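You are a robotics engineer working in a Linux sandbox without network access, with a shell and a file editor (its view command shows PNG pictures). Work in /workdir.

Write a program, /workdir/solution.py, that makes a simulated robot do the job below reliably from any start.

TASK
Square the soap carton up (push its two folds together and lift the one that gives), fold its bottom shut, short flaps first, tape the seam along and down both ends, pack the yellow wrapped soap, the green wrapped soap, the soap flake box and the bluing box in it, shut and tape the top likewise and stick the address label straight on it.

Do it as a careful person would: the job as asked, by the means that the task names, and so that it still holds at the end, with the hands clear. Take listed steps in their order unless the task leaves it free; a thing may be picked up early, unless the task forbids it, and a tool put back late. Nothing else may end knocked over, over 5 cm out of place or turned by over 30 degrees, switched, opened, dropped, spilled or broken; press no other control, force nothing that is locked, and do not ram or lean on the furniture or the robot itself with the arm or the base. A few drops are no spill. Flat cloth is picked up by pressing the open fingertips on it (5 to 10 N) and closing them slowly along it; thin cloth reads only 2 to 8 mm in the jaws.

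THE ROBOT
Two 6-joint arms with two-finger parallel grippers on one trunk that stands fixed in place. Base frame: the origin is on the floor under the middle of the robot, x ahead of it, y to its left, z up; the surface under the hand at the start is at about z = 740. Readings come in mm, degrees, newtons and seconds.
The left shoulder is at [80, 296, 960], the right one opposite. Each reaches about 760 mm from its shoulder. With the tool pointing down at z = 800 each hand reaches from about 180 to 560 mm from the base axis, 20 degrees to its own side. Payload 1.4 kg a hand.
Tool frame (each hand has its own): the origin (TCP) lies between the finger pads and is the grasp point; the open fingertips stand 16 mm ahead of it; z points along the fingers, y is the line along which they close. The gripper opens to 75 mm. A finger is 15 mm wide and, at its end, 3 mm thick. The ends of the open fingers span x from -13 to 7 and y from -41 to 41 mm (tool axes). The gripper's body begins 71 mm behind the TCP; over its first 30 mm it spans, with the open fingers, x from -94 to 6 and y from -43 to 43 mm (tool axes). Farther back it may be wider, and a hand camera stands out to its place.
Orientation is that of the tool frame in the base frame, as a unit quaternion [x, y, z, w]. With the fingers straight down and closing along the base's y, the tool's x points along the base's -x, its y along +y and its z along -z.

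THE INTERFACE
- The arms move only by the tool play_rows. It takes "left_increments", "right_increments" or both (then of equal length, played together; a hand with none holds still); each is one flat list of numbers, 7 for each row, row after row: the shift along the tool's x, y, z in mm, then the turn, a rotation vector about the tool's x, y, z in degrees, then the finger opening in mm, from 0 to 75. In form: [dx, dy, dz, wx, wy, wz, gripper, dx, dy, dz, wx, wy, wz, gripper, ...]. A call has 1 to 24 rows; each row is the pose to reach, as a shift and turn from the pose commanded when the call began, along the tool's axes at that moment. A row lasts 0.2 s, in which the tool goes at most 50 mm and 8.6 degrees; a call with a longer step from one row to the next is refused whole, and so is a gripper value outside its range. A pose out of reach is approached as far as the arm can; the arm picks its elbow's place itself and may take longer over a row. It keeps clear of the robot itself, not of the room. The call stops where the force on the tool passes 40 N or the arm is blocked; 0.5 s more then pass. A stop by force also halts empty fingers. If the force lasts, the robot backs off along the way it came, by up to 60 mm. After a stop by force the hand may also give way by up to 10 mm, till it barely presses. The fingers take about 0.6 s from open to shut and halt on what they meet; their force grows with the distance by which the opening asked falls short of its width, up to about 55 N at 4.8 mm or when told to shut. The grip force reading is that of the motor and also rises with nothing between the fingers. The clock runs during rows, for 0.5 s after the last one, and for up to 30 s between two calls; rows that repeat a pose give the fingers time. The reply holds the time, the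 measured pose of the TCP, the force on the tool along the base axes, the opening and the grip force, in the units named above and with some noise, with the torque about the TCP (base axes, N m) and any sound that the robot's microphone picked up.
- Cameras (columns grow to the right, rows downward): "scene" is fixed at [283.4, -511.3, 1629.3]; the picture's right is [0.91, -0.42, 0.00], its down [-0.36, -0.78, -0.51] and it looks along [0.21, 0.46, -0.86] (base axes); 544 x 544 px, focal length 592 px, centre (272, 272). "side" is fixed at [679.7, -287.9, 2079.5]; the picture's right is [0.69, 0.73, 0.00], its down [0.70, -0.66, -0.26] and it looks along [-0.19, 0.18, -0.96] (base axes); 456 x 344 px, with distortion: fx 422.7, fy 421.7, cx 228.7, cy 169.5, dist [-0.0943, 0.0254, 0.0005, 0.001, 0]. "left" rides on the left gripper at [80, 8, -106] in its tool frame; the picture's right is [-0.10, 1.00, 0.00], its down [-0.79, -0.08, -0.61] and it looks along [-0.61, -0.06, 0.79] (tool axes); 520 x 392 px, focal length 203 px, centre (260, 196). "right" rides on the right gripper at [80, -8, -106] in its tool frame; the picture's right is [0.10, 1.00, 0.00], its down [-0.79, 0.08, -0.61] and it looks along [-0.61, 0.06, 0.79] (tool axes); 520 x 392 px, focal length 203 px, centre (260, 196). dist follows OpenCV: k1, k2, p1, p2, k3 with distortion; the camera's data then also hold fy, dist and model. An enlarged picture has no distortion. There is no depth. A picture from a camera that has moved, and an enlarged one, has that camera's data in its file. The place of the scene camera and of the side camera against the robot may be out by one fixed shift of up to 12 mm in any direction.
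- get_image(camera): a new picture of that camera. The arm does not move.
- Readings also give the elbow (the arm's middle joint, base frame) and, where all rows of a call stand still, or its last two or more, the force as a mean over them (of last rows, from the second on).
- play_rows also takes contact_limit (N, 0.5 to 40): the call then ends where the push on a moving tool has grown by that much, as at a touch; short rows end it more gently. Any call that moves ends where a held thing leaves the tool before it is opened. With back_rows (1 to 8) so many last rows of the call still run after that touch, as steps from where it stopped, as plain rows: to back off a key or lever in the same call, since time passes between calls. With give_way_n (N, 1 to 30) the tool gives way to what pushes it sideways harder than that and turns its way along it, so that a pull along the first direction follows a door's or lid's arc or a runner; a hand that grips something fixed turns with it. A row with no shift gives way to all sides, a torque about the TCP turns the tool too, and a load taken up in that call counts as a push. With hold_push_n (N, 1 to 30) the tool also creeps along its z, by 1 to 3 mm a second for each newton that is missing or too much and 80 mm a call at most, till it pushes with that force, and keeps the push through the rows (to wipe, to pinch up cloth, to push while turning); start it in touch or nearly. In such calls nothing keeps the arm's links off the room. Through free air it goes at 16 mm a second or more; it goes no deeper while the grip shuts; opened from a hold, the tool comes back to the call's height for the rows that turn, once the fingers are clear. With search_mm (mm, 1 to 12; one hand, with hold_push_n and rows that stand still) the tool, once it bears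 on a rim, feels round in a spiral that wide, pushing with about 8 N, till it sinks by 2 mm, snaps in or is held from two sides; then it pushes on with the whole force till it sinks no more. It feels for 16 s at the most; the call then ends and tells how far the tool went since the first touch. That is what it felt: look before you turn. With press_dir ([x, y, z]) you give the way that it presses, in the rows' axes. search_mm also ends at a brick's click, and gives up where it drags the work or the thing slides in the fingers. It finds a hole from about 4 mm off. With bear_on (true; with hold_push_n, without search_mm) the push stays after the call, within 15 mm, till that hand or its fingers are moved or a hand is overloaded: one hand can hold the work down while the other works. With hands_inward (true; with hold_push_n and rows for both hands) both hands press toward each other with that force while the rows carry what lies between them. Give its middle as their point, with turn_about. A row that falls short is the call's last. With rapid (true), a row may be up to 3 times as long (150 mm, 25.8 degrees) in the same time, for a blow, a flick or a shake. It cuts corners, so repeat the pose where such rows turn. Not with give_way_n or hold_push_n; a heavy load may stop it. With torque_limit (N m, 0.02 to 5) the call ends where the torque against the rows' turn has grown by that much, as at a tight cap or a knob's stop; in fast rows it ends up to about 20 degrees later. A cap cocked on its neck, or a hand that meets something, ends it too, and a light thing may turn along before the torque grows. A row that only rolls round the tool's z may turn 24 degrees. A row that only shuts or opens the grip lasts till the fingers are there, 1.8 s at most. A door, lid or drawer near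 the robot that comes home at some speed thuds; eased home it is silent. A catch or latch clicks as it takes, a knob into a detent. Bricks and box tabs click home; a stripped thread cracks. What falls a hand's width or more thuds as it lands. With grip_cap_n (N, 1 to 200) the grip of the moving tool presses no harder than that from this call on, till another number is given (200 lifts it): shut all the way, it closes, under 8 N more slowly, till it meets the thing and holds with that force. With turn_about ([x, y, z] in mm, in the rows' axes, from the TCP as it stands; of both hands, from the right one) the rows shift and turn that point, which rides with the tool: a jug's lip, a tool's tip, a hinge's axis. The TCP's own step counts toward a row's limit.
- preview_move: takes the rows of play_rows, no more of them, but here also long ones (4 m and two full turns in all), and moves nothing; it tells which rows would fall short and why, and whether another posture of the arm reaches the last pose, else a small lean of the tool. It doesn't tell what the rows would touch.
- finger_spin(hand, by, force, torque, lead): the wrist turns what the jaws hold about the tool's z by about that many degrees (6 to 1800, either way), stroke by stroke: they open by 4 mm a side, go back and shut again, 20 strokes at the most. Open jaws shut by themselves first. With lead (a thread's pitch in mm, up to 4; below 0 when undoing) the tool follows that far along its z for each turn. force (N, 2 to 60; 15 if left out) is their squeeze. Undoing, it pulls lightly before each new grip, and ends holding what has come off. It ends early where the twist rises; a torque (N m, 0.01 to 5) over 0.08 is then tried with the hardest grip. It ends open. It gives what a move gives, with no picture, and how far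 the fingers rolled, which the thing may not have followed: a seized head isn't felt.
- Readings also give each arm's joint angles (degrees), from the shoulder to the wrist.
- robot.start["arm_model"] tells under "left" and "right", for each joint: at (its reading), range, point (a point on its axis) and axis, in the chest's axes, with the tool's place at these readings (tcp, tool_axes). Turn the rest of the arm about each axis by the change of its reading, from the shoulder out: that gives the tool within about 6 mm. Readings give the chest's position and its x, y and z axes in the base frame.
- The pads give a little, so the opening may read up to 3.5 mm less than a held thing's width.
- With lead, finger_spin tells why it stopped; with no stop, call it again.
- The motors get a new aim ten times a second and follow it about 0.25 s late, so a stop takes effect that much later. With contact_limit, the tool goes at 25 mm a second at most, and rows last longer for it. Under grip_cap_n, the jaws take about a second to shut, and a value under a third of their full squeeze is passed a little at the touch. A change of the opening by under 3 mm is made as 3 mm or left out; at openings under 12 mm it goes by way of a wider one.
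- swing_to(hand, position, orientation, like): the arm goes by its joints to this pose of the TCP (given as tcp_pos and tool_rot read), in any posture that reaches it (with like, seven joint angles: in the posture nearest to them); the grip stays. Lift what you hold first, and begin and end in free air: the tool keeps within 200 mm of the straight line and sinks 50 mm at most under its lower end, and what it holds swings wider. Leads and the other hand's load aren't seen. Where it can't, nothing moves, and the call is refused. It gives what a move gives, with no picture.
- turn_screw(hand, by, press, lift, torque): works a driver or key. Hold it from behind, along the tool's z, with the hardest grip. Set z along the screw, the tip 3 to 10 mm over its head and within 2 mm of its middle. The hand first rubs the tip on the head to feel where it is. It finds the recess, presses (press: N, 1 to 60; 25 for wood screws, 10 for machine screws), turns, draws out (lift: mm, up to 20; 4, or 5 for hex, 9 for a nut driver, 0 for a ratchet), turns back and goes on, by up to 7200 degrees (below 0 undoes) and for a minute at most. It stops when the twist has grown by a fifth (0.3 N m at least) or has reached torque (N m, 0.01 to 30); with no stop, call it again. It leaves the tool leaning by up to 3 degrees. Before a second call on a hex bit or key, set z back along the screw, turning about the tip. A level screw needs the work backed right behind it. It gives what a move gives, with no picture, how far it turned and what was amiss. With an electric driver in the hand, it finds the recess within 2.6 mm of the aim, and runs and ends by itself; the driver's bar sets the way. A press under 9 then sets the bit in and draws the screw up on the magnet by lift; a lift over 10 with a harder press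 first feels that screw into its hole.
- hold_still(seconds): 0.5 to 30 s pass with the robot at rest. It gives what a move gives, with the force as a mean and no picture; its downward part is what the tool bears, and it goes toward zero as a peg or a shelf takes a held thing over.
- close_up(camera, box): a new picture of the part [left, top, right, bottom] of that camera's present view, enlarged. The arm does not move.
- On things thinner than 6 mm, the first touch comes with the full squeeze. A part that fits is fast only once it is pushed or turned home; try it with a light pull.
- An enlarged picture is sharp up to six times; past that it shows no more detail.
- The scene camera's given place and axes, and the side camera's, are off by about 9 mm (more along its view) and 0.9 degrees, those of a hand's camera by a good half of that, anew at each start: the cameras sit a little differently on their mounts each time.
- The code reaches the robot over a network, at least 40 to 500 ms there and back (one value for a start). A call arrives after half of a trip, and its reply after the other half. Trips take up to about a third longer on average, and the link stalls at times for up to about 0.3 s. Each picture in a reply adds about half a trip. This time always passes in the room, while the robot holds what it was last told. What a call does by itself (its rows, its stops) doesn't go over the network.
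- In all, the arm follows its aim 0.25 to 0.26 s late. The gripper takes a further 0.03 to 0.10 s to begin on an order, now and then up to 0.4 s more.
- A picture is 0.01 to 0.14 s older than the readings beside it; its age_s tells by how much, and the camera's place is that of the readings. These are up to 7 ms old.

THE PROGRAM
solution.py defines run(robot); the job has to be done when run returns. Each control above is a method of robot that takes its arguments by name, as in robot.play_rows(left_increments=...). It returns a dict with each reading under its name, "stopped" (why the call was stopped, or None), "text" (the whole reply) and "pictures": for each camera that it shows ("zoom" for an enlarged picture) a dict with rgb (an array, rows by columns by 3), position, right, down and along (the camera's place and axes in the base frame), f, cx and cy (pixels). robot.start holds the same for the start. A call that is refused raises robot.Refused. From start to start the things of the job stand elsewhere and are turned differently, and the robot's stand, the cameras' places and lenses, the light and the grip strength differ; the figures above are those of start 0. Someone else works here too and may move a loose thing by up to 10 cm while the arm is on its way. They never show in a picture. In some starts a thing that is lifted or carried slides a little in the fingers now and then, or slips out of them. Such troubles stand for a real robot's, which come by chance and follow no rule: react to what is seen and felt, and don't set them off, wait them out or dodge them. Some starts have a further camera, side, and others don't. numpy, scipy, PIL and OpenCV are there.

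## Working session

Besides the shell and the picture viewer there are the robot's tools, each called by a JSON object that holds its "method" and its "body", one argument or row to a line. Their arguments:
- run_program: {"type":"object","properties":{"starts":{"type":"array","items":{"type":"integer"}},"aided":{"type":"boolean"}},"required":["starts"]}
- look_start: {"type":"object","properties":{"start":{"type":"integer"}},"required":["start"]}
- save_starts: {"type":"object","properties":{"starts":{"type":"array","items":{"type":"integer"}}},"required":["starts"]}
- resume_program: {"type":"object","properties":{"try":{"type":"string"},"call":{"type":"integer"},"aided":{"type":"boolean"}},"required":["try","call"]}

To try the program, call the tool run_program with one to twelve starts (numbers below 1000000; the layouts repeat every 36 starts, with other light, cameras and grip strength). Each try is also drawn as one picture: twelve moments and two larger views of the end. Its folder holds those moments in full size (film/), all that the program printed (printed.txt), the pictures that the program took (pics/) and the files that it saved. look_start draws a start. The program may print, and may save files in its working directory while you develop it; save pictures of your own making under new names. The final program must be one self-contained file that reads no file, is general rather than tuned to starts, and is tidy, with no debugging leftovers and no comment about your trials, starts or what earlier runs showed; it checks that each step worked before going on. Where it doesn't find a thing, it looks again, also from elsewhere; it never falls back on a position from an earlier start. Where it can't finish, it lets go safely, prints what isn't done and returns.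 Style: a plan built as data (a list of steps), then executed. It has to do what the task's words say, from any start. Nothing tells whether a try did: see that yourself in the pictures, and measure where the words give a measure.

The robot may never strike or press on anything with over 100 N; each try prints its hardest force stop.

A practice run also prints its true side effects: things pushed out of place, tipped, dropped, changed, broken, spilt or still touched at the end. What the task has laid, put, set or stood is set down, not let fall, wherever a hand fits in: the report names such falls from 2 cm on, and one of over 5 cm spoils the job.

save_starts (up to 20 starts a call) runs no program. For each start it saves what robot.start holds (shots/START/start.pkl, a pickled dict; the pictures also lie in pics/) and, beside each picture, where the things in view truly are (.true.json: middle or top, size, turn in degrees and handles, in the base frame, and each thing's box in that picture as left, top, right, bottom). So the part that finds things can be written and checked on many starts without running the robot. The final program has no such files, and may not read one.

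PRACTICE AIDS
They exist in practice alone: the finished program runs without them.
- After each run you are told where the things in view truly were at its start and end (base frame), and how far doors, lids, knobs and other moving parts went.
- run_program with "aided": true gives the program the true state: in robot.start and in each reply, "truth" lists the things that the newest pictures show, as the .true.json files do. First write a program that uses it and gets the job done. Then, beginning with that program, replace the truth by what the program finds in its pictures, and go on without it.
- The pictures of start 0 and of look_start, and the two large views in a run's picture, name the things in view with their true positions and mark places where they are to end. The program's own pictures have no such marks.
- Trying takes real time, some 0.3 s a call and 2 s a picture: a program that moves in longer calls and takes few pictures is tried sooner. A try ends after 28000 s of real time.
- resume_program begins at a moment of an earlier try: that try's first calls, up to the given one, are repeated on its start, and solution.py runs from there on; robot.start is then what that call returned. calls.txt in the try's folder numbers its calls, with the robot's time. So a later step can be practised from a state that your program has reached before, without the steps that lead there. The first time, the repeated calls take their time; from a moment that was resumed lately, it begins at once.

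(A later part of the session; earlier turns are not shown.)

```bash
cd /workdir; cat src/n_flaps.py src/o_tape.py
```

```text
# ---------------------------------------------------------------- folding the flaps

def creasing_plan(job, hand):
    """An open hand's pose, by flap angle, as one finger folds its short flap in and the other stays outside."""
    box, side = job.carton.pose, -SIDE[hand]

    def pose(x, angle, gap=0.0):
        toward, left, spin = blend(x[:9], angle, (0, 70, 131))
        radius = np.interp(angle, (0, 90), (66, 58))
        return on_flap(box, hand, angle, radius, x[9], leaning(box, toward, side * left, spin), gap, 75, -side)

    def stances(x):
        return [Stance({hand: pose(x, angle, gap)}, carton_blocks(box, {"far": 0, "near": 0, hand: angle}, solid=False), {hand: 75})
                for angle, gap in ((0, 20), (0, 0), (35, 0), (70, 0), (100, 0), (131, 0))]

    x, left = tune(stances, (0, 25, 0, 0, 15, 0, 0, 0, 0, -35), (15, 15, 20, 12, 12, 12, 8, 3, 3, 10), job.obstacles("carton"))
    log('  crease', hand, x, round(left, 1))  # DEV
    return functools.partial(pose, x)


def keeping_radius(angle):
    return np.interp(angle, (50, 92), (58, 25))


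def keeping_plan(job):
    """The closed right hand's pose, by flap angle, as it folds its short flap and keeps it down near the hinge."""
    box = job.carton.pose

    def pose(x, angle, gap=0.0):
        return on_flap(box, "right", angle, keeping_radius(angle), x[6], leaning(box, *blend(x[:6], angle, (0, 92))), gap)

    def stances(x):
        return [Stance({"right": pose(x, angle, gap)}, carton_blocks(box, {"far": far, "near": near, "right": angle}))
                for angle, gap, far, near in ((0, 20, 0, 0), (0, 0, 0, 0), (92, 0, 43, 30), (92, 0, 72, 0))]

    x, left = tune(stances, (-10, -12, -90, 0, -22, -90, -14), (12, 4, 10, 10, 4, 10, 8), job.obstacles("carton"))
    log('  keep', x, round(left, 1))  # DEV
    return functools.partial(pose, x)


def fold_short_flaps(job):
    """Each flap is pinched against its wall, so that it stays down; over the goods, the right one is held down instead."""
    rig, creasing = job.rig, ["left"] if job.packed else list(HANDS)

    def plan():
        poses = {h: creasing_plan(job, h) if h in creasing else keeping_plan(job) for h in HANDS}
        return {h: poses[h](0, 20) for h in HANDS}, poses

    poses = approach(job, plan, {h: 75 * (h in creasing) for h in HANDS})
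    box = job.carton.pose

    def push(hand, angle):
        if hand in creasing:
            return pushing(hand, poses[hand](angle), flap_push(box, hand, angle, 60), vec(0, SIDE[hand] * 39, 14))
        firmly, angle = np.interp(angle, (80, 110), (1, 1.25)), min(angle, 92)
        return pushing(hand, poses[hand](angle), firmly * flap_push(box, hand, angle, keeping_radius(angle)))

    rig.follow({h: [push(h, angle) for angle in np.linspace(0, 131, 14)] for h in HANDS}, step=20, rest=1)
    dev_note(job, '131')  # DEV
    rig.follow({h: [poses[h](131)] for h in creasing}, dict.fromkeys(creasing, 0), rest=6, may_stop=True)
    rig.wait(3)
    dev_note(job, 'pinched')  # DEV
    rig.follow({h: [poses[h](131)] for h in creasing}, dict.fromkeys(creasing, 75), rest=2, may_stop=True)
    rig.follow({h: [poses[h](angle) for angle in (115, 100, 85, 70)] + [poses[h](70).backed(70)] for h in creasing}, step=25)
    job.carton.upper.update(left=88.0, right=88.0)
    job.keeping = None if len(creasing) == 2 else poses["right"](90)
    stand_back(job, creasing)
    see_carton(job, *HANDS)
    if min(job.carton.upper[h] for h in HANDS) < 80:
        raise Trouble("a short flap has sprung back")


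def flap_grip(box, flap, angle, x):
    """The left hand on the left end of a long flap."""
    tilt, radius, along = x
    frame, side = flap_frame(box, flap, angle), box.R[:, 1]
    return Pose(frame((0, 0, radius)) + along * side, tool_axes(-side * cos(tilt) - frame.R[:, 2] * sin(tilt), -frame.R[:, 2]))


def fold_long_flap(job, flap):
    """The left hand rolls it most of the way down and lets it spring back to about half."""
    rig = job.rig

    def plan():
        box, start = job.carton.pose, job.carton.upper[flap]
        others = carton_blocks(box, {f: angle for f, angle in job.carton.upper.items() if f != flap})

        def stances(x):
            return [Stance({"left": flap_grip(box, flap, angle, x).backed(back)}, others, {"left": opening})
                    for angle, back, opening in ((start, 50, 30), (start, 0, 30), (35, 0, 4), (72, 0, 4), (45, 60, 25))]

        x, left = tune(stances, (20, 62, 96), (15, 3, 2), job.obstacles("carton"))
        log('  grip', flap, x, round(left, 1))  # DEV
        return {"left": flap_grip(box, flap, start, x).backed(50)}, x

    x = approach(job, plan, {"left": 32}, flap)
    box, start = job.carton.pose, job.carton.upper[flap]
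    rig.go("left", flap_grip(box, flap, start, x), step=15, rest=1)
    rig.settle("left", flap_grip(box, flap, start, x), tries=1)
    rig.set_grip("left", 0)
    if not 1 < rig.opening("left") < 6:
        raise Trouble(f"the fingers missed the {flap} flap")

    def wound(angle, twist=3.0):
        pose = pushing("left", flap_grip(box, flap, angle, x), -3.5 * UP)
        return Pose(pose.p, turn(-twist * flap_frame(box, flap, 0).R[:, 1]) @ pose.R)

    rig.go("left", wound(start, 0), *[wound(angle) for angle in np.linspace(start + 7, max(start + 7, 32), 5)], step=15, rest=1)
    dev_note(job, '35')  # DEV
    if job.keeping and flap == "near":
        rig.go("right", job.keeping, job.keeping.backed(110), step=20)
        job.keeping = None
    rig.go("left", *[wound(angle) for angle in np.linspace(40, 72, 5)], step=15, rest=2)
    rig.wait(3)
    dev_note(job, '72')  # DEV
    rig.go("left", flap_grip(box, flap, 60, x), flap_grip(box, flap, 45, x), step=15, spin=8)
    rig.set_grip("left", 25, rest=2, may_stop=True)
    rig.go("left", flap_grip(box, flap, 45, x).backed(75), step=20)
    job.carton.upper[flap] = 42.0
    see_carton(job, flap)
    if job.carton.upper[flap] < 30:
        raise Trouble(f"the {flap} flap has sprung back")


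def straddle(box, x, height):
    """The open left hand across the seam, a fingertip over each long flap."""
    axes = leaning(box, 0, x[1], -90)
    return Pose(box((0, x[0], LONG_HINGE + BOARD / 2 + height)) - axes @ vec(-5, 0, 15), axes)


def press_flaps_shut(job):
    """Presses both long flaps flat with the left hand and keeps them so; gives that hand's pose."""
    rig = job.rig

    def plan():
        box = job.carton.pose

        def stances(x):
            return [Stance({"left": straddle(box, x, 85)}, openings={"left": 75}),
                    Stance({"left": straddle(box, x, 0)}, carton_blocks(box, SHUT), {"left": 55})]

        x = tune(stances, (80, 38), (5, 10), job.obstacles("carton"))[0]
        return {"left": straddle(box, x, 90)}, x

    x = approach(job, plan, {"left": 75})
    box = job.carton.pose
    rig.go("left", straddle(box, x, 55), pushing("left", straddle(box, x, 30), -4 * UP), step=15, rest=1)
    rig.go("left", pushing("left", straddle(box, x, 0), -12 * UP), grip=55, step=10, rest=3)
    st(rig, 'pressed')  # DEV
    if box.inv()(rig.pose("left")((-5, 0, 15)))[2] > LONG_HINGE + 14:
        raise Trouble("the long flaps do not go down")
    job.carton.upper, job.pressing = dict(SHUT), True
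    see_carton(job)
    return straddle(box, x, 0)

# ---------------------------------------------------------------- taping

FOR_TAPING = gun_grasp(178, 10, True)


def gun_strain(job, gun, grasp):
    lifted = gun.shifted(55 * UP)
    return worst([Stance({"right": p}, openings={"right": 52}) for p in (gun @ grasp, (gun @ grasp).backed(70), lifted @ grasp)],
                 job.obstacles("gun"))


def bearing(job, gun, force=(0, 0, 0)):
    """The pose to command so that the held gun stands at a pose, its roller pushing with a force."""
    grasp = job.holding["right"][1]
    pose = pushing("right", gun @ grasp, GUN_WEIGHT * UP, grasp.inv()(GUN_MIDDLE))
    return pushing("right", pose, force, grasp.inv().p)


def rolled(gun, roll):
    """The gun turned about its handle, and how high it then has to be lifted to rest on its edge."""
    return gun @ Pose((0, HANDLE_Y, 0), rx(roll)) @ Pose((0, -HANDLE_Y, 0)), 82 * abs(sin(roll)) * UP


def find_gun_again(job):
    """Whether the gun is still about where it was."""
    expected = job.gun
    pose = see_close(job, gun_model(), expected @ Pose(ROLL), 380, "right")
    job.gun = pose @ Pose(-ROLL) if pose else search(job, find_gun, "tape gun")
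    return pose and np.dot(job.gun.gap(expected), (1, 2)) < 25


def take_gun(job, grasp, roll=0.0):
    rig = job.rig
    job.travel({"right": (rolled(job.gun, roll)[0] @ grasp).backed(70)}, {"right": 52}, rest=2)
    if not find_gun_again(job):
        raise Trouble("the tape gun has been moved")
    gun, lift = rolled(job.gun, roll)
    close_in(rig, "right", gun @ grasp, 42)
    along, _, height = gun.inv()(rig.pose("right").p)
    rig.set_grip("right", 30, rest=1, grip_cap_n=200)
    rig.go("right", rig.aim["right"].shifted(lift / 2), grip=0, rest=4)
    if not 17 < rig.opening("right") < 29:
        raise Trouble("the fingers missed the tape gun's handle")
    job.take_up("right", "gun", Pose((along, HANDLE_Y, height), grasp.R), GUN_BALLS)


def release_gun(job, gun, roll=0.0):
    rig, pose = job.rig, rolled(gun, roll)[0] @ job.holding["right"][1]
    rig.go("right", pose.shifted(rolled(gun, roll)[1] / 2 - UP), step=10, rest=1)
    rig.set_grip("right", 52, may_stop=True)
    job.let_be("right", gun)
    rig.go("right", pose.backed(75), step=25)


def lay_gun(job, gun):
    job.travel({"right": bearing(job, gun.shifted(50 * UP))})
    job.rig.go("right", bearing(job, gun.shifted(8 * UP)), step=12)
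    release_gun(job, gun)


def shift_gun(job, goal, slack=0.0):
    """Slides the gun to the goal, give or take the slack; where it lies far out, the hand leans and tips it."""
    middle = Pose(GUN_MIDDLE)

    def eased(x):
        dx, dy, yaw = slack * np.tanh(x[4:])
        return goal @ middle @ Pose((dx, dy, 0), rz(0.75 * yaw)) @ middle.inv()

    def stances(x):
        return [Stance({"right": (rolled(gun, roll)[0] @ gun_grasp(*x[:2], False)).backed(back)}, openings={"right": 52})
                for gun, roll in ((job.gun, x[2]), (eased(x), x[3])) for back in (0, 70)]

    x, left = tune(stances, (232, 10, 0, 0, 0, 0, 0), (5, 12, 4, 2, 0.5, 0.5, 0.5), job.obstacles("gun"))
    log('  shift gun', x, round(left, 1), np.array(job.gun.gap(goal)))  # DEV
    take_gun(job, gun_grasp(*x[:2], False), x[2])
    first, last = (Pose.shifted(*rolled(gun, roll)) @ middle for gun, roll in ((job.gun, x[2]), (eased(x), x[3])))
    way = [first.towards(last, k) @ middle.inv() @ job.holding["right"][1] for k in np.linspace(0, 1, 6)]
    job.rig.go("right", *[pose.shifted(3 * UP) for pose in way], step=15, spin=6, rest=1)
    job.rig.settle("right", way[-1].shifted(UP), within=3, tries=2)
    release_gun(job, eased(x), x[3])


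def handy_gun_pose(job, near):
    """The nearest pose in which the gun lies free and can be held as taping needs."""
    middle, others, best = Pose(GUN_MIDDLE), job.obstacles("gun") + working_zone(job.work), (np.inf, None)
    changes = itertools.product(range(-140, 41, 20), range(-60, 161, 20), range(-12, 67, 6))
    for cost, x, y, yaw in sorted((math.hypot(x, y) / 25 + abs(yaw) / 12, x, y, yaw) for x, y, yaw in changes):
        if cost > best[0]:
            break
        gun = (near @ middle @ Pose(R=rz(yaw))).shifted((x, y, 0)) @ middle.inv()
        if job.rig.room("right", gun @ FOR_TAPING) < 0 or not job.table.holds(gun([ROLL, (-225, HANDLE_Y, 0)]), 10).all():
            continue
        crowded = max(0, 15 - clearances(placed(gun, GUN_BALLS), others).min())
        best = min(best, (cost + gun_strain(job, gun, FOR_TAPING) + crowded, gun), key=lambda option: option[0])
    if not best[1]:
        raise Trouble("no place to take the tape gun from")
    return best[1]


def ready_gun(job):
    for _ in range(3):
        if gun_strain(job, job.gun, FOR_TAPING) < 10:
            return
        shift_gun(job, handy_gun_pose(job, job.gun))
        find_gun_again(job)
    raise Trouble("the tape gun does not come to lie within reach")


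def return_gun(job):
    for attempt in range(3):
        find_gun_again(job)
        far, turned = (job.gun @ Pose(GUN_MIDDLE)).gap(job.gun_home @ Pose(GUN_MIDDLE))
        log('  gun from home', round(far), round(turned))  # DEV
        if far < (38 if attempt else 25) and turned < (23 if attempt else 15):
            return
        shift_gun(job, job.gun_home, 22 / (1 + attempt / 2))
    raise Trouble("the tape gun is not back in its place")


def far_hold(box, x, gap=0.0):
    """The closed left hand on the far flap, out of the gun's way."""
    return touching(leaning(box, *x[1:]), box((66, 105 * np.tanh(x[0] / 105), LONG_HINGE + BOARD / 2)), UP, gap)


def far_hold_plan(job):
    box = job.carton.pose
    guns = [gun_at(box, *place) for place in ((40, 12, 85), (123, 12, 46), (136, -56, 42), (165, -30, 46))]

    def stances(x):
        return [Stance({"left": far_hold(box, x), "right": gun @ FOR_TAPING}, carton_blocks(box, SHUT), {"right": 22},
                       placed(gun, GUN_BALLS)) for gun in guns]

    x, left = tune(stances, (60, 40, 40, -60), (60, 25, 25, 40), job.obstacles("carton", "gun"))
    log('  far hold', x, round(left, 1))  # DEV
    return functools.partial(far_hold, box, x)


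def run_tape(job, across, hold):
    """Rolls the tape up the right end, along the seam and down the left end, and cuts it.
    The left hand keeps the flaps down: across the seam at first, then on the far flap."""
    rig, box, top, steep, low = job.rig, job.carton.pose, -3.0, 86, 42

    def gun(along, height, rise, push=0.0, press=0.0):
        return bearing(job, gun_at(box, along, top + height, rise), box.R @ vec(0, push, -press))

    def roller():
        return (box.inv() @ rig.pose("right") @ job.holding["right"][1].inv()).p - (0, 0, LONG_HINGE + BOARD / 2)

    def holding(pose, push, press):
        return pushing("left", pose, box.R @ vec(0, push, -press))

    job.travel({"right": gun(-165, -45, steep)}, rest=1)
    dev_gun(job, 'ready')  # DEV
    rig.heard.clear()
    rig.go("right", gun(-160, -54, steep), gun(-140, -54, steep), step=15)
    rig.both([{"right": gun(-135, -54, steep, 6), "left": holding(across, -2.5, 12)}], step=10, rest=1)
    right_end = roller()[1]
    dev_gun(job, 'wall')  # DEV
    rig.go("right", gun(right_end, -18, steep, 6), step=10)
    rig.go("right", gun(right_end, 18, steep, 4.5), step=5)
    dev_gun(job, 'over')  # DEV
    rig.both([{"right": gun(right_end + 23, 24, steep), "left": holding(across, 0, 12)}], step=10)
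    rig.go("right", gun(right_end + 25, 12, steep, 0.5, 5), step=8)
    dev_gun(job, 'down')  # DEV
    rig.go("right", gun(-25, 12, 90, 0.5, 5), step=14)
    top += roller()[2] - ROLLER
    dev_gun(job, 'mid')  # DEV
    rig.go("left", across.shifted(25 * UP), step=25)
    job.travel({"left": hold(25)}, {"left": 0})
    rig.go("left", hold(), holding(hold(), 0, 9), step=12, rest=1)
    rig.go("right", gun(40, 12, 85, 0.5, 5), gun(112, 12, 48, 0.5, 5), step=14)
    dev_gun(job, 'end')  # DEV
    left_end = right_end + 2 * (HALF_LENGTH + BOARD / 2 + ROLLER) - 1
    rig.go("right", gun(left_end + 2, 12, low, 0.5, 4), step=5)
    dev_gun(job, 'drop')  # DEV
    rig.go("right", gun(left_end + 3, -7, low), step=8)
    rig.both([{"right": gun(left_end, -7, low, -5.5), "left": holding(hold(), 2, 9)}], step=8, rest=1)
    dev_gun(job, 'wall2')  # DEV
    rig.go("right", gun(left_end, -60, low, -5.5), step=10, rest=1)
    dev_gun(job, 'bottom')  # DEV
    whole = "rip" in rig.heard and "snap" not in rig.heard
    rig.both([{"right": gun(left_end + 14, -56, low), "left": holding(hold(), 0, 9)}], step=15)
    rig.go("left", hold(20), hold(20).shifted(box.R @ vec(45, 0, 45)), step=25)
    rig.go("right", gun(left_end + 45, 20, 52), gun(165, 65, 80), gun(60, 70, 90), step=25)
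    dev_gun(job, 'cut')  # DEV
    return whole and "snap" in rig.heard


def tape(job):
    ready_gun(job)
    across, hold = press_flaps_shut(job), far_hold_plan(job)
    take_gun(job, FOR_TAPING)
    rest = job.gun
    job.rig.go("right", bearing(job, rest.shifted(60 * UP)), step=20)
    taped = run_tape(job, across, hold)
    job.pressing = False
    lay_gun(job, rest)
    stand_back(job)
    see_carton(job, "far", "near")
    if not taped or min(job.carton.upper["far"], job.carton.upper["near"]) < 82:
        raise Trouble("the tape does not run the whole way")
    job.carton.upper = dict(SHUT)
```

```bash
cd /workdir; cat src/p_label.py src/y_run.py dev/dbg.py dev/opt.py dev/lib.py
```

```text
# ---------------------------------------------------------------- the label

LABEL_PLACE = Pose((-40, 5, LONG_HINGE + BOARD / 2), rz(-90))


def label_grasp(tilt, depth=16):
    """The left hand on the label's free end, in the label's frame."""
    axes = tool_axes((cos(tilt), 0, -sin(tilt)), (0, 1, 0))
    return Pose(vec(depth - LABEL[0] / 2, 0, 0) - axes @ vec(0, 0, 16), axes)


def take_label(job):
    rig, grasp = job.rig, label_grasp(25)
    for _ in range(3):
        expected = job.feeder
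        job.travel({"left": expected @ Pose((-55, 0, 18)) @ grasp}, {"left": 22}, rest=2)
        pose = see_close(job, label_model(), expected, 180, "left")
        job.feeder = pose or search(job, find_label, "label")
        if pose and np.dot(pose.gap(expected), (1, 1)) < 18:
            break
    else:
        raise Trouble("the label does not stay in place")
    for back, step in ((25, 15), (0, 8)):
        pose = job.feeder @ Pose((-back, 0, 0)) @ grasp
        rig.go("left", pose, step=step, rest=1)
        rig.settle("left", pose)
    rig.set_grip("left", 0, rest=4, grip_cap_n=200)
    st(rig, 'label grip')  # DEV
    offset = job.feeder.inv()(rig.pose("left").p) - grasp.p
    rig.go("left", *[job.feeder @ Pose((-back, 0, up)) @ grasp for back, up in ((10, 10), (25, 25), (40, 45), (50, 80))], step=8)
    st(rig, 'label off')  # DEV
    if rig.opening("left") < 0.15:
        raise Trouble("the fingers missed the label")
    balls = np.array([(x, y, (-57 - x) / 3, 14) for x in (-20, 15, 48) for y in (-26, 0, 26)])
    job.take_up("left", "label", grasp.shifted(offset * (1, 1, 0)), balls)


def stick_label(job):
    """The left hand lays the label's far end on the carton, the right presses it on, and then all of it."""
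    rig = job.rig
    if "left" not in job.holding:
        take_label(job)
    offset = Pose(job.holding["left"][1].p - label_grasp(25).p)

    def laying(tilt, forth, up):
        return job.carton.pose @ LABEL_PLACE @ Pose((forth, 0, up)) @ offset @ label_grasp(tilt)

    def finger(along, gap=0.0, across=0.0):
        box = job.carton.pose
        return touching(leaning(box, -25, -22, -60), (box @ LABEL_PLACE)((along, across, 0)), UP, gap)

    def press(along, across=0.0):
        rig.go("right", finger(along, 20, across), finger(along, 0, across),
               pushing("right", finger(along, 0, across), -6 * UP), step=13, rest=2)

    approach(job, lambda: ({"left": laying(10, 8, 85), "right": finger(110, 60)}, None), {"right": 0})
    rig.go("left", laying(10, 8, 62), step=12, rest=1)
    rig.settle("left", laying(10, 8, 62), within=1)
    lag = Pose(rig.aim["left"].p - rig.pose("left").p)
    rig.go("left", *[lag @ laying(*place) for place in ((10, 7, 38), (20, 3, 22), (30, 0, 6))], step=7, rest=1)
    press(42)
    rig.set_grip("left", 14, rest=2, may_stop=True)
    job.let_be("left", None)
    rig.go("left", laying(30, -15, 6), step=5)
    rig.go("left", laying(30, -40, 8), laying(30, -75, 45), step=15)
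    for along in (14, -14, -43):
        rig.go("right", rig.pose("right").shifted(10 * UP), step=14)
        press(along)
    rig.go("right", finger(-43, 30), finger(20, 80), step=20)


def check_label(job):
    stand_back(job)
    see_carton(job)
    goal = job.carton.pose @ LABEL_PLACE
    model = Model([Block(Pose(), LABEL)], 10)
    model.add_spots("white", 1.0, np.linspace(-50, 50, 8), (-33, 33), [0.2])
    pose, match = best_fit(job.rig.look_at(goal.p, 260), model, [goal], 140, 32, 30)
    log('label on carton', goal.inv()(pose.p), goal.gap(pose), match)  # DEV
    if match < THING_MATCH or goal.gap(pose)[1] > 8:
        raise Trouble("the label does not lie straight on the carton")

# ---------------------------------------------------------------- the plan

def closing(end):
    return [(f"fold the {end}'s short flaps", fold_short_flaps),
            (f"fold the {end}'s far long flap", fold_long_flap, "far"),
            (f"fold the {end}'s near long flap", fold_long_flap, "near"),
            (f"tape the {end}", tape)]


PLAN = [("find the things", survey),
        ("make room", make_room),
        ("draw the flat carton near", draw_near),
        ("square the carton up", square_up),
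        ("turn it bottom up", turn_bottom_up),
        *closing("bottom"),
        ("turn it upright", turn_upright),
        *[(f"pack the {name}", pack, name) for name in GOODS],
        *closing("top"),
        ("put the tape gun back", return_gun),
        ("stick the label on", stick_label),
        ("check the label", check_label)]
TRIES = 3


def set_down(job, hand):
    """Puts away the gun or the good that a hand still holds; if that has slipped out, finds it again."""
    rig, name = job.rig, job.holding[hand][0]
    if rig.opening(hand) < (0.15 if name == "label" else 12):
        job.let_be(hand, job.gun if name == "gun" else job.goods.get(name))
        job.lost.add(name)
    elif name == "gun":
        lay_gun(job, job.gun)
    elif name in GOODS:
        put(job, hand, job.goods[name], 28, 22)


def let_go(job):
    """After trouble: both hands let go of the carton, put away what they hold and draw back."""
    rig, job.keeping, job.pressing = job.rig, None, False
    for hand in HANDS:
        rig.go(hand, rig.pose(hand), may_stop=True)
        if hand not in job.holding and 1 < rig.opening(hand) < 15:
            rig.set_grip(hand, 25, may_stop=True)
    for hand in HANDS:
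        near = job.carton and clearances(rig.balls(hand), job.obstacles()).min() < 15
        if near and hand not in job.holding:
            rig.go(hand, rig.pose(hand).backed(60), step=20, may_stop=True)
    for hand in list(job.holding):
        set_down(job, hand)
    if job.carton:
        stand_back(job)
        see_carton(job, reach=32, swing=8)


def attempt(what, step, *arguments):
    try:
        step(*arguments)
    except (Trouble, arguments[0].rig.robot.Refused) as trouble:
        print(f"{what}: {trouble}")
        dev_trouble(arguments[0], what, trouble)  # DEV
        return False
    return True


def run(robot):
    job = Job(robot)
    job, first = dev_start(job)  # DEV
    for number, (what, step, *arguments) in enumerate(PLAN):
        if not dev_step(job, number, first, what): continue  # DEV
        for _ in range(TRIES):
            if attempt(what, step, job, *arguments):
                break
            attempt("let go", let_go, job)
        else:
            print("Not done:", "; ".join(later[0] for later in PLAN[number:]))
            return
        dev_done(job, number, what)  # DEV
    print("The carton is packed, taped and labelled.")

# ---- dev helpers
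import pickle, time, os, glob, traceback
np.set_printoptions(linewidth=200, suppress=True, precision=1)
LOG = open('log.txt', 'w')
T0 = time.time()
class DEV: now = 0; mine = Pose(); truth = {}; last = 99; stop_on_trouble = 2; troubles = 0; n = 0; notes = True; calls = 0
def log(*a): print(*a, file=LOG, flush=True)
def st(rig, tag=''):
    for h in HANDS:
        P = rig.pose(h); Aim = rig.aim[h]
        log(' ', tag, h[0], 't=%.0f' % rig.reply['time_s'], 'p', P.p, 'err', P.p - Aim.p, turn_of(P.R @ Aim.R.T), 'F', np.array(rig.reply[h + '_ft_force']), 'op', rig.opening(h), 'room %.0f' % rig.room(h, Aim))
def dump(name, x): pickle.dump(x, open(name, 'wb'))
def plain(v): return dict(rgb=v.rgb, camera=v.camera, f=v.f, centre=v.centre, told=(v.told.p, v.told.R), pose=(v.pose.p, v.pose.R), free=v.free, cast=v.cast, joints=getattr(v, 'joints', None))
def unplain(d):
    v = View.__new__(View); v.cast = np.zeros(3); v.__dict__.update(d); v.told = Pose(*d['told']); v.pose = Pose(*d['pose']); return v
class Spy:
    def __init__(self, robot):
        self._robot = robot; self.start = robot.start; self.Refused = robot.Refused; self.note(robot.start)
    def note(self, r):
        DEV.now = r.get('time_s', DEV.now)
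        if not r.get('pictures'): return
        T = r.get('truth') or []
        if isinstance(T, dict): T = T.get('things', T)
        for t in T:
            name = t['name'].replace('soap carton ', '')
            key = (name, tuple(np.round(np.array(t['centre']) / 25))) if name == 'wrapped soap' else (name,)
            DEV.truth[key] = dict(t, name=name, t=DEV.now)
    def __getattr__(self, name):
        def call(**k):
            r = getattr(self._robot, name)(**k); self.note(r); DEV.calls += 1
            return r
        return call
def fresh(age=6.0):
    D = {}
    for t in sorted(DEV.truth.values(), key=lambda t: -t['t']):
        if t['t'] > DEV.now - age:
            t = dict(t); name = t['name']
            if 'centre' in t: t['centre'] = DEV.mine(t['centre'])
            if 'axis' in t: t['axis'] = DEV.mine.R @ t['axis']
            if 'yaw' in t: t['yaw'] = t['yaw'] + heading(DEV.mine.R[:, 0])
            while name in D: name += "'"
            D[name] = t
    return D
def wall_angle(D):
    a = [t['now'] if 'back' not in k else 180 - t['now'] for k, t in D.items() if k.endswith('wall')]
    return a[0] if a else None
def box_of(D):
    us = [-np.array(t['axis']) for k, t in D.items() if k.endswith('wall')]
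    sg = {'front bottom flap': 1, 'front top flap': -1, 'back bottom flap': -1, 'back top flap': 1}
    vs = [s * np.array(D[k]['axis']) for k, s in sg.items() if k in D]
    if not us or not vs: return None
    u = unit(np.mean(us, 0)); v = unit(np.mean(vs, 0)); v = unit(v - u * (u @ v)); R = np.column_stack([u, v, np.cross(u, v)])
    a = wall_angle(D); d = R @ vec(0, -cos(a), sin(a)); n = R @ vec(0, sin(a), cos(a)); w = R[:, 2]
    offs = {'soap carton': -85 * d - 1.75 * w, 'back wall': 85 * d + 1.75 * w, 'left wall': 120 * v + 1.75 * n, 'right wall': -120 * v - 1.75 * n}
    return Pose(np.mean([np.array(D[k]['centre']) - o for k, o in offs.items() if k in D], 0), R)
def carton_truth(D=None):
    D = D or fresh(); K = box_of(D)
    fl = {''.join(w[0] for w in k.split()[:2]): round(t['now']) for k, t in sorted(D.items()) if 'flap' in k and "'" not in k and abs(t['now']) > 1}
    if K is None: return None, 'no truth %s' % fl if fl else ''
    return K, 'TRUE %s yaw %.1f top %s walls %s %s' % (K.p, heading(K.R[:, 1]) - 90, np.round(K.R[:, 0] * 100).astype(int), wall_angle(D), fl)
def overlay(v, model, pose, size, out=300):
    m = np.array(model.marks); m = m[~hidden(pose.inv()(v.pose.p), m[:, :3], model.blocks)]
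    c = v.project(pose(m[:, :3].mean(0))) if len(m) else v.centre; r = size / 2 * v.f / np.linalg.norm(pose.p - v.pose.p); k = out / 2 / r
    im = cv2.warpAffine(v.rgb, np.array([[k, 0, out / 2 - k * c[0]], [0, k, out / 2 - k * c[1]]]), (out, out), flags=cv2.INTER_CUBIC)
    for u, x in zip((v.project(pose(m[:, :3])) - c) * k + out / 2, m):
        if abs(u).max() < 2000: cv2.circle(im, tuple(int(round(a)) for a in u), 1, (0, 255, 255) if x[6] < 0 else (255, 255, 255) if x[7] > 0 else (0, 0, 0), -1)
    return im
def keep(job, kind, views, model, pose, size, **more):
    DEV.n += 1; name = 'v%04d_%s' % (job.rig.reply['time_s'], kind)
    if views:
        cv2.imwrite(name + '.png', np.hstack([overlay(v, model, pose, size) for v in views[:3]])[..., ::-1])
        pdump(name + '.pkl', dict(views=[plain(v) for v in views], pose=pose, truth=fresh(), obstacles=job.obstacles('carton')[len(job.clutter):], **more))
    return name
def nearest(D, names, p):
    c = [t for t in D.values() if t['name'] in names]
    return min(c, key=lambda t: np.linalg.norm(t['centre'] - p)) if c else None
GOOD_NAMES = ('wrapped soap', 'soap flake box', 'bluing box')
def dev_survey(job, views):
    D = fresh(999); pairs = []
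    for p, names in [(g.pose.p, GOOD_NAMES) for g in job.goods.values()] + [(job.feeder.p, ('address label',)), (job.gun((-141.5, 50.5, 0)), ('red tape gun',)), (job.carton.front().p, ('soap carton',))]:
        t = nearest(D, names, p)
        if t and np.linalg.norm((t['centre'] - p)[:2]) < 25: pairs.append((t['centre'][:2], p[:2]))
    log('  table', job.table.near, job.table.left, 'carton', job.carton.front().p, '%.1f' % heading(job.carton.front().R[:, 0]), 'gun', job.gun.p, '%.0f' % heading(job.gun.R[:, 0]), 'label', job.feeder.p, {k[:5]: g.pose.p[:2].round().tolist() for k, g in job.goods.items()})
    if len(pairs) > 2:
        a, b = map(np.array, zip(*pairs)); ca, cb = a.mean(0), b.mean(0); A, B = a - ca, b - cb
        ang = math.degrees(math.atan2((A[:, 0] * B[:, 1] - A[:, 1] * B[:, 0]).sum(), (A * B).sum()))
        DEV.mine = Pose(np.r_[cb, 0] - rz(ang) @ np.r_[ca, 0], rz(ang))
        log('  frame', DEV.mine.p, '%.2f' % ang, 'resid', np.linalg.norm(DEV.mine(np.c_[a, 0 * a[:, 0]])[:, :2] - b, axis=1))
def dev_carton(job, views, seen, match, flaps):
    name = keep(job, 'carton', views, seen.model(), seen.pose, 480, before=job.carton, seen=seen, flaps=flaps)
    K, text = carton_truth(); yaw = heading(seen.pose.R[:, 1]) - 90
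    err = 'err %s %.1f' % (seen.pose.p - K.p, wrap(yaw - heading(K.R[:, 1]) + 90)) if K else ''
    log('  %s m=%.2f' % (name, match), ''.join(v.camera[0] for v in views), seen.pose.p, '%.1f' % yaw, 'moved %.0f %.1f' % job.carton.pose.gap(seen.pose), 'wall %.0f' % seen.wall if seen.lies() else '', {f: int(seen.upper[f]) for f in flaps} or '', err, text)
def dev_thing(job, views, model, guess, pose, match):
    size = 2.2 * np.linalg.norm(model.marks[:, :3], axis=1).max() + 40
    name = keep(job, 'thing', views, model, pose, size, guess=guess, marks=model.marks, blocks=model.blocks, spacing=model.spacing, carton=job.carton); D = fresh(); err = ''
    if size > 350: P, names, yaw0 = pose @ Pose(-ROLL) @ Pose((-141.5, 50.5, 0)), ('red tape gun',), 0
    elif size > 220: P, names, yaw0 = pose, ('address label',), 90
    else: P, names, yaw0 = pose, GOOD_NAMES, 0
    t = nearest(D, names, P.p)
    if t: err = '%s err %s %.1f tilt %s' % (t['name'], P.p - t['centre'], wrap(heading(P.R[:, 0]) - t['yaw'] - yaw0, 180), t.get('tilt'))
    log('  %s m=%.2f' % (name, match), ''.join(v.camera[0] for v in views), pose.p, 'moved %.0f %.1f' % guess.gap(pose), err)
def dev_shot(job, size=520):
    if DEV.notes and job.carton: job.rig.look_at(job.carton.pose.p, size, ('scene',)); return True
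def dev_note(job, tag):
    st(job.rig, tag)
    if dev_shot(job): log('   ', tag, carton_truth(fresh(0.5))[1])
def dev_gun(job, tag):
    rig = job.rig; box = job.carton.pose; G = box.inv() @ rig.pose('right') @ job.holding['right'][1].inv()
    text = ''
    if tag in ('ready', 'mid', 'bottom', 'cut') and dev_shot(job, 600):
        t = fresh(0.5).get('red tape gun'); text = carton_truth(fresh(0.5))[1]
        if t: text = 'gun err %s ' % (G((-141.5, 50.5, 0)) - box.inv()(t['centre'])) + text
    log('  gun', tag, 't=%.0f' % rig.reply['time_s'], G.p - (0, 0, 52.25), 'op', rig.opening('right'), rig.heard, text)
class _P(pickle.Pickler):
    def persistent_id(self, o):
        if isinstance(o, type) and globals().get(o.__name__) is o and o.__name__ not in ('Rotation',): return ('c', o.__name__)
        if o is self.robot: return ('r',)
class _U(pickle.Unpickler):
    def persistent_load(self, pid): return globals()[pid[1]] if pid[0] == 'c' else self.robot
def pdump(name, x, robot=_P):
    with open(name, 'wb') as f:
        p = _P(f, 4); p.robot = robot; p.dump(x)
def pload(name, robot=0):
    u = _U(open(name, 'rb')); u.robot = robot; return u.load()
def dev_done(job, number, what):
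    rig = job.rig; rig.wait(0.5); r = rig.reply
    pdump('/workdir/dev/ck/%.2f_%d_%d.pkl' % (r['time_s'], r['left_tcp_pos'][0], r['right_tcp_pos'][0]), (what, job, DEV.mine, DEV.calls), rig.robot)
    log('DONE', number, what, 'call', DEV.calls, 't=%.1f real %.0f cpu %.0f' % (r['time_s'], time.time() - T0, time.process_time()))
def dev_start(job):
    robot = Spy(job.rig.robot); job.rig.robot = robot; r = robot.start; DEV.now = r['time_s']
    if r['time_s'] < 1: return job, 0
    def far(f):
        t, a, b = map(float, os.path.basename(f)[:-4].split('_'))
        return 5 * abs(t - r['time_s']) + abs(a - r['left_tcp_pos'][0]) + abs(b - r['right_tcp_pos'][0]) - os.path.getmtime(f) * 1e-9
    f = min(glob.glob('/workdir/dev/ck/*.pkl'), key=far); what, old, DEV.mine, DEV.calls = pload(f, robot); log('RESTORED', what, f)
    job.__dict__.update(old.__dict__); job.rig.reply = r
    return job, [p[0] for p in PLAN].index(what) + 1
def dev_step(job, number, first, what):
    if first <= number <= DEV.last: log('---', number, what); return True
class Enough(BaseException): pass
def dev_trouble(job, what, trouble):
    log('TROUBLE', what, trouble, [(f.name, f.lineno) for f in traceback.extract_tb(trouble.__traceback__)][1:]); st(job.rig)
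    try: dev_shot(job, 800)
    except Exception: pass
    DEV.troubles += 1
    if DEV.troubles >= DEV.stop_on_trouble: raise Enough()
_Rig_init = Rig.__init__
def _init(self, robot):
    if 'scene' not in robot.start.get('pictures', {}): robot = type('R', (), dict(start=dict(robot.start, pictures={'scene': dict(rgb=np.zeros((8, 8, 3), np.uint8), f=1, cx=1, cy=1, position=(0, 0, 0), right=(1, 0, 0), down=(0, 1, 0), along=(0, 0, 1))}), real=robot))
    _Rig_init(self, robot); self.robot = getattr(robot, 'real', robot) if isinstance(robot, type) else robot
Rig.__init__ = _init
_run = run
def run(robot):
    try: _run(robot)
    except Enough: print('dev: stopped')
    except Exception: log(traceback.format_exc()); raise
DEV.stop_on_trouble = 2
import glob, os
os.chdir('/workdir/dev')
for f in sorted(glob.glob('/workdir/src/[a-y]_*.py')) + ['/workdir/dev/dbg.py']:
    exec(compile(open(f).read(), f, 'exec'))
os.chdir('/workdir')
def log(*a): print(*a, flush=True)
def save(img, name='t'): cv2.imwrite(f'/workdir/dev/{name}.png', img[..., ::-1])
def grid_of(ims, cols):
    h = max(i.shape[0] for i in ims); w = max(i.shape[1] for i in ims)
    ims = [np.pad(i, ((0, h - i.shape[0]), (0, w - i.shape[1]), (0, 0))) for i in ims]
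    ims += [np.zeros_like(ims[0])] * (-len(ims) % cols)
    return np.vstack([np.hstack(ims[i:i + cols]) for i in range(0, len(ims), cols)])
def why(stances,obstacles=[]):
    for i,s in enumerate(stances):
        for h,p in s.poses.items():
            q=inverse(h,p); B=hand_balls(h,p,s.openings.get(h,0),q)
            c=clearances(B,s.work+[TABLE_TOP]); d=clearances(B,list(obstacles)+s.others+ROBOT); n=len(FINGER_BALLS)*2
            print('   ',i,h[0],np.round(q).astype(int),'finger %.0f body %.0f(%d) obst %.0f(%d)'%(c[20:n].min(),c[n:].min(),c[n:].argmin(),d.min(),d.argmin()-n),'strain %.1f'%strain(s,list(obstacles)).max())
def ck(run, what):
    """the job as it was after a step of a run"""
    for l in open('/workdir/runs/%s/log.txt' % run):
        if l.startswith('DONE') and what in l:
            t = float(l.split(' t=')[1].split()[0]); m = os.path.getmtime('/workdir/runs/%s/log.txt' % run)
            c = [f for f in glob.glob('/workdir/dev/ck/*.pkl') if abs(float(os.path.basename(f).split('_')[0]) - t) < 0.06 and os.path.getmtime(f) < m + 1]
            return pload(max(c, key=os.path.getmtime))[1]
def pics_of(run):
    import json
    for f in sorted(glob.glob('/workdir/runs/%s/pics/*.png' % run)):
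        d = json.load(open(f[:-4] + '.json')); d['rgb'] = cv2.imread(f)[..., ::-1].copy(); yield os.path.basename(f)[:-4], d
def survey_views(run, count=13):
    """calibrated views of a run's survey, from its pictures alone"""
    R = type('R', (), {})(); R.start = pickle.load(open('/workdir/shots/0/start.pkl', 'rb')); rig = Rig(R); V = []; last = {}
    for name, d in list(pics_of(run)):
        cam = name.split('_')[1]
        if name.startswith('000') or len(V) >= count: continue
        v = View(d, cam)
        if cam in HANDS: v.joints = inverse(cam, v.told @ rig.nominal_mounts[cam].inv())
        V.append(v)
    k = -1
    for v in V:
        if v.camera == 'left': k += 1
        kk = k + 1 if v.camera == 'scene' else k
        v.mask_out(np.vstack([np.vstack([hand_balls(h, forward(h, SURVEY[h][kk]), 75, vec(*SURVEY[h][kk])), placed(arm_frames(h, vec(*SURVEY[h][kk]))[0], UPPER_BALLS)]) for h in HANDS]))
    c = calibrate(V, rig.nominal_mounts); W = level_grid(np.arange(330, 640, 10.), np.arange(-450, 250, 10.), TABLE)
    for cam in CAMERAS:
        cast = np.median(np.vstack([chroma(v.sample(v.rgb, W))[v.sees(W)] for v in V if v.camera == cam]), 0) - WOOD
        for v in V:
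            if v.camera == cam: v.cast = cast
    return V, c
def plot(job, extra=(), k=0.6):
    """top view: x up, y to the left"""
    im = np.full((int(800 * k), int(1300 * k), 3), 255, np.uint8)
    px = lambda P: np.round(np.c_[(500 - P[:, 1]) * k, (900 - P[:, 0]) * k]).astype(np.int32)
    def blk(b, c, t=1): cv2.polylines(im, [cv2.convexHull(px(b.corners()))], True, c, t)
    T = job.table; cv2.polylines(im, [px(np.array([(T.near, -800), (T.near, T.left), (900, T.left)]))], False, (120, 80, 0), 2)
    for b in (job.zone or []): blk(b, (170, 220, 170))
    for b in job.clutter + ROBOT: blk(b, (150, 150, 150))
    for n, bs in job.things().items():
        for b in bs: blk(b, {'y': (200, 200, 0), 'g': (0, 150, 0), 's': (255, 100, 200), 'b': (0, 0, 255), 'c': (150, 90, 30), 'f': (0, 0, 0)}[n[0]] if n != 'gun' else (255, 0, 0), 2 if n != 'carton' else 1)
    for b in extra: blk(b, (0, 200, 200))
    return im
```

```bash
cd /workdir; cat dev/ed.py | head -30; cat dev/c5.py; dev/lg 060 0 'turn it' | head -5; grep -n "pinched\|DONE 3" -A0 runs/060_start{0,1,3}/log.txt | cut -c1-200 | head -30
```

```text
def sub(p, a, b, n=1):
    s=open(p).read(); assert s.count(a)>=1, (p,a); open(p,'w').write(s.replace(a,b) if n==0 else s.replace(a,b,n))
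def between(p, a, b, new):
    s=open(p).read(); i=s.index(a); j=s.index(b,i+1) if b else len(s); open(p,'w').write(s[:i]+new+s[j:])
A,B,C,D,E,F,G,H,I,J,K,L,M,N,O,P,Y=['/workdir/src/%s.py'%n for n in 'a_base b_shape c_calib d_rig e_plan f_carton g_gun h_see i_things j_job k_goods l_square m_turn n_flaps o_tape p_label y_run'.split()]
exec(open('/workdir/dev/lib.py').read())
import sys
ims=[]
for f in sorted(sum([glob.glob(a) for a in sys.argv[1:]],[])):
    d=pload(f); K=box_of(d['truth']); a=wall_angle(d['truth'])
    if K is None: continue
    seen=d['seen']; V=[unplain(v) for v in d['views']]
    # true pose in my convention
    Rs=[K.R@turn(r)@m for r in ((0,0,0),) for m in (ry(-90),ry(90),ry(-90)@rz(180),ry(90)@rz(180),ry(90)@rx(180),ry(-90)@rx(180))]
    R=min(Rs,key=lambda R:np.linalg.norm(turn_of(R.T@seen.pose.R))); T=Pose(K.p,R)
    if T.gap(seen.pose)[1]>20 or T.gap(seen.pose)[0]>30: continue
    M=Carton(T,a,seen.upper,seen.lower).model(); out=[]
    for v in V:
        S=Sight([v],T.p,260,d['obstacles'])
        if not S.clues: continue
        P=S.fit(M,T,8,2); out.append('%s %s %.1f m%.2f/%.2f'%(v.camera[0],(P.p-T.p)[:2],wrap(heading(P.R[:,1])-heading(T.R[:,1])),S.match(M,P),S.match(M,T)))
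        ims.append(overlay(v,M,T,480,400))
    print(f[5:],'wall',a,seen.wall,' | '.join(out))
save(grid_of(ims[:12],4))
--- 4 turn it bottom up
 pinch left [46.1 26.8 -18.5] 0.0
 pinch right [60.1 45.8 -21.3] 1.9
 v0171_carton m=0.34 slr [376.7 -54.1 828.4] 7.3 moved 1 0.0 wall 93 err [-1 -0.8 -0.4] -0.2 TRUE [377.6 -53.3 828.8] yaw 7.5 top [99 13 0] walls 92.7 {}
 pinched l t=178 p [321.8 75.1 829 ] err [-6 18.8 -20.6] [4.4 3.2 2.6] F [-2.7 8.6 0.4] op 0.0 room 17
runs/060_start0/log.txt:31:DONE 3 square the carton up call 71 t=164.5 real 196 cpu 48
--
runs/060_start0/log.txt:36:  pinched l t=178 p [321.8  75.1 829. ] err [ -6.   18.8 -20.6] [4.4 3.2 2.6] F [-2.7  8.6  0.4] op 0.0 room 17
runs/060_start0/log.txt:37:  pinched r t=178 p [ 349.1 -190.7  827.8] err [ 11.  -20.3  -8.7] [-4.8 -1.2 -4.3] F [ 2.6 -9.5 -1.5] op 0.0 room 13
runs/060_start0/log.txt:38:    pinched TRUE [377.6 -52.  828.8] yaw 7.5 top [99 13  0] walls 92.5 {}
--
runs/060_start0/log.txt:79:  pinched l t=309 p [ 307.5 -106.6  902.7] err [-5.6  6.2  1.6] [ 1.3  1.5 -0.1] F [ 0.6 -1.1  0.5] op 8.5 room 8
runs/060_start0/log.txt:80:  pinched r t=309 p [ 438.9 -306.3  908.5] err [ 0.4 -2.7  5.3] [ 0.4 -0.5  0.1] F [-0.5 -1.1  0. ] op 7.0 room 8
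runs/060_start0/log.txt:81:    pinched TRUE [ 403.7 -185.8  877.8] yaw 30.7 top [   0   -1 -100] walls 91.6 {'ft': 1, 'lb': 172, 'rb': 172}
--
runs/060_start1/log.txt:31:DONE 3 square the carton up call 68 t=174.1 real 197 cpu 46
--
runs/060_start1/log.txt:36:  pinched l t=189 p [338.  -16.9 836.4] err [ -2.9  23.1 -24.5] [5.4 3.  2.6] F [-1.9  8.5  0.1] op 0.0 room 30
runs/060_start1/log.txt:37:  pinched r t=189 p [ 359.2 -276.2  827.6] err [ 13.  -23.5  -5.6] [-5.6 -2.3 -3.4] F [ 2.1 -9.1  0.2] op 0.0 room 20
runs/060_start1/log.txt:38:    pinched TRUE [ 389.7 -145.2  827. ] yaw 7.1 top [99 12  0] walls 74.6 {'rb': 2}
--
runs/060_start3/log.txt:45:DONE 3 square the carton up call 102 t=271.1 real 279 cpu 73
--
runs/060_start3/log.txt:50:  pinched l t=286 p [364.1 -27.3 835. ] err [  4.1  26.5 -23.4] [5.6 2.1 3.9] F [-0.2  9.  -1. ] op 0.0 room 35
runs/060_start3/log.txt:51:  pinched r t=286 p [ 351.7 -289.3  824.8] err [  8.5 -23.5  -8.5] [-5.7 -0.7 -3.8] F [ 0.3 -7.  -0.4] op 0.0 room 15
runs/060_start3/log.txt:52:    pinched TRUE [ 394.6 -163.2  827.2] yaw -0.8 top [100  -1  -1] walls 76.4 {}
--
runs/060_start3/log.txt:82:  pinched l t=409 p [295.8  -7.9 834. ] err [-19.2  31.4 -39. ] [ 9.1  5.  -0.4] F [-5.5  8.6  1. ] op 0.0 room 24
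runs/060_start3/log.txt:83:  pinched r t=409 p [ 437.6 -226.6  823.4] err [ 23.4 -23.1 -10.2] [-5.5 -6.  -1.7] F [ 6.4 -5.8  0.2] op 0.0 room 25
runs/060_start3/log.txt:84:    pinched TRUE [403.9 -99.2 827.5] yaw 34.3 top [83 56 -2] walls 77.0 {'bb': 2, 'lb': -2, 'rb': 1}
```

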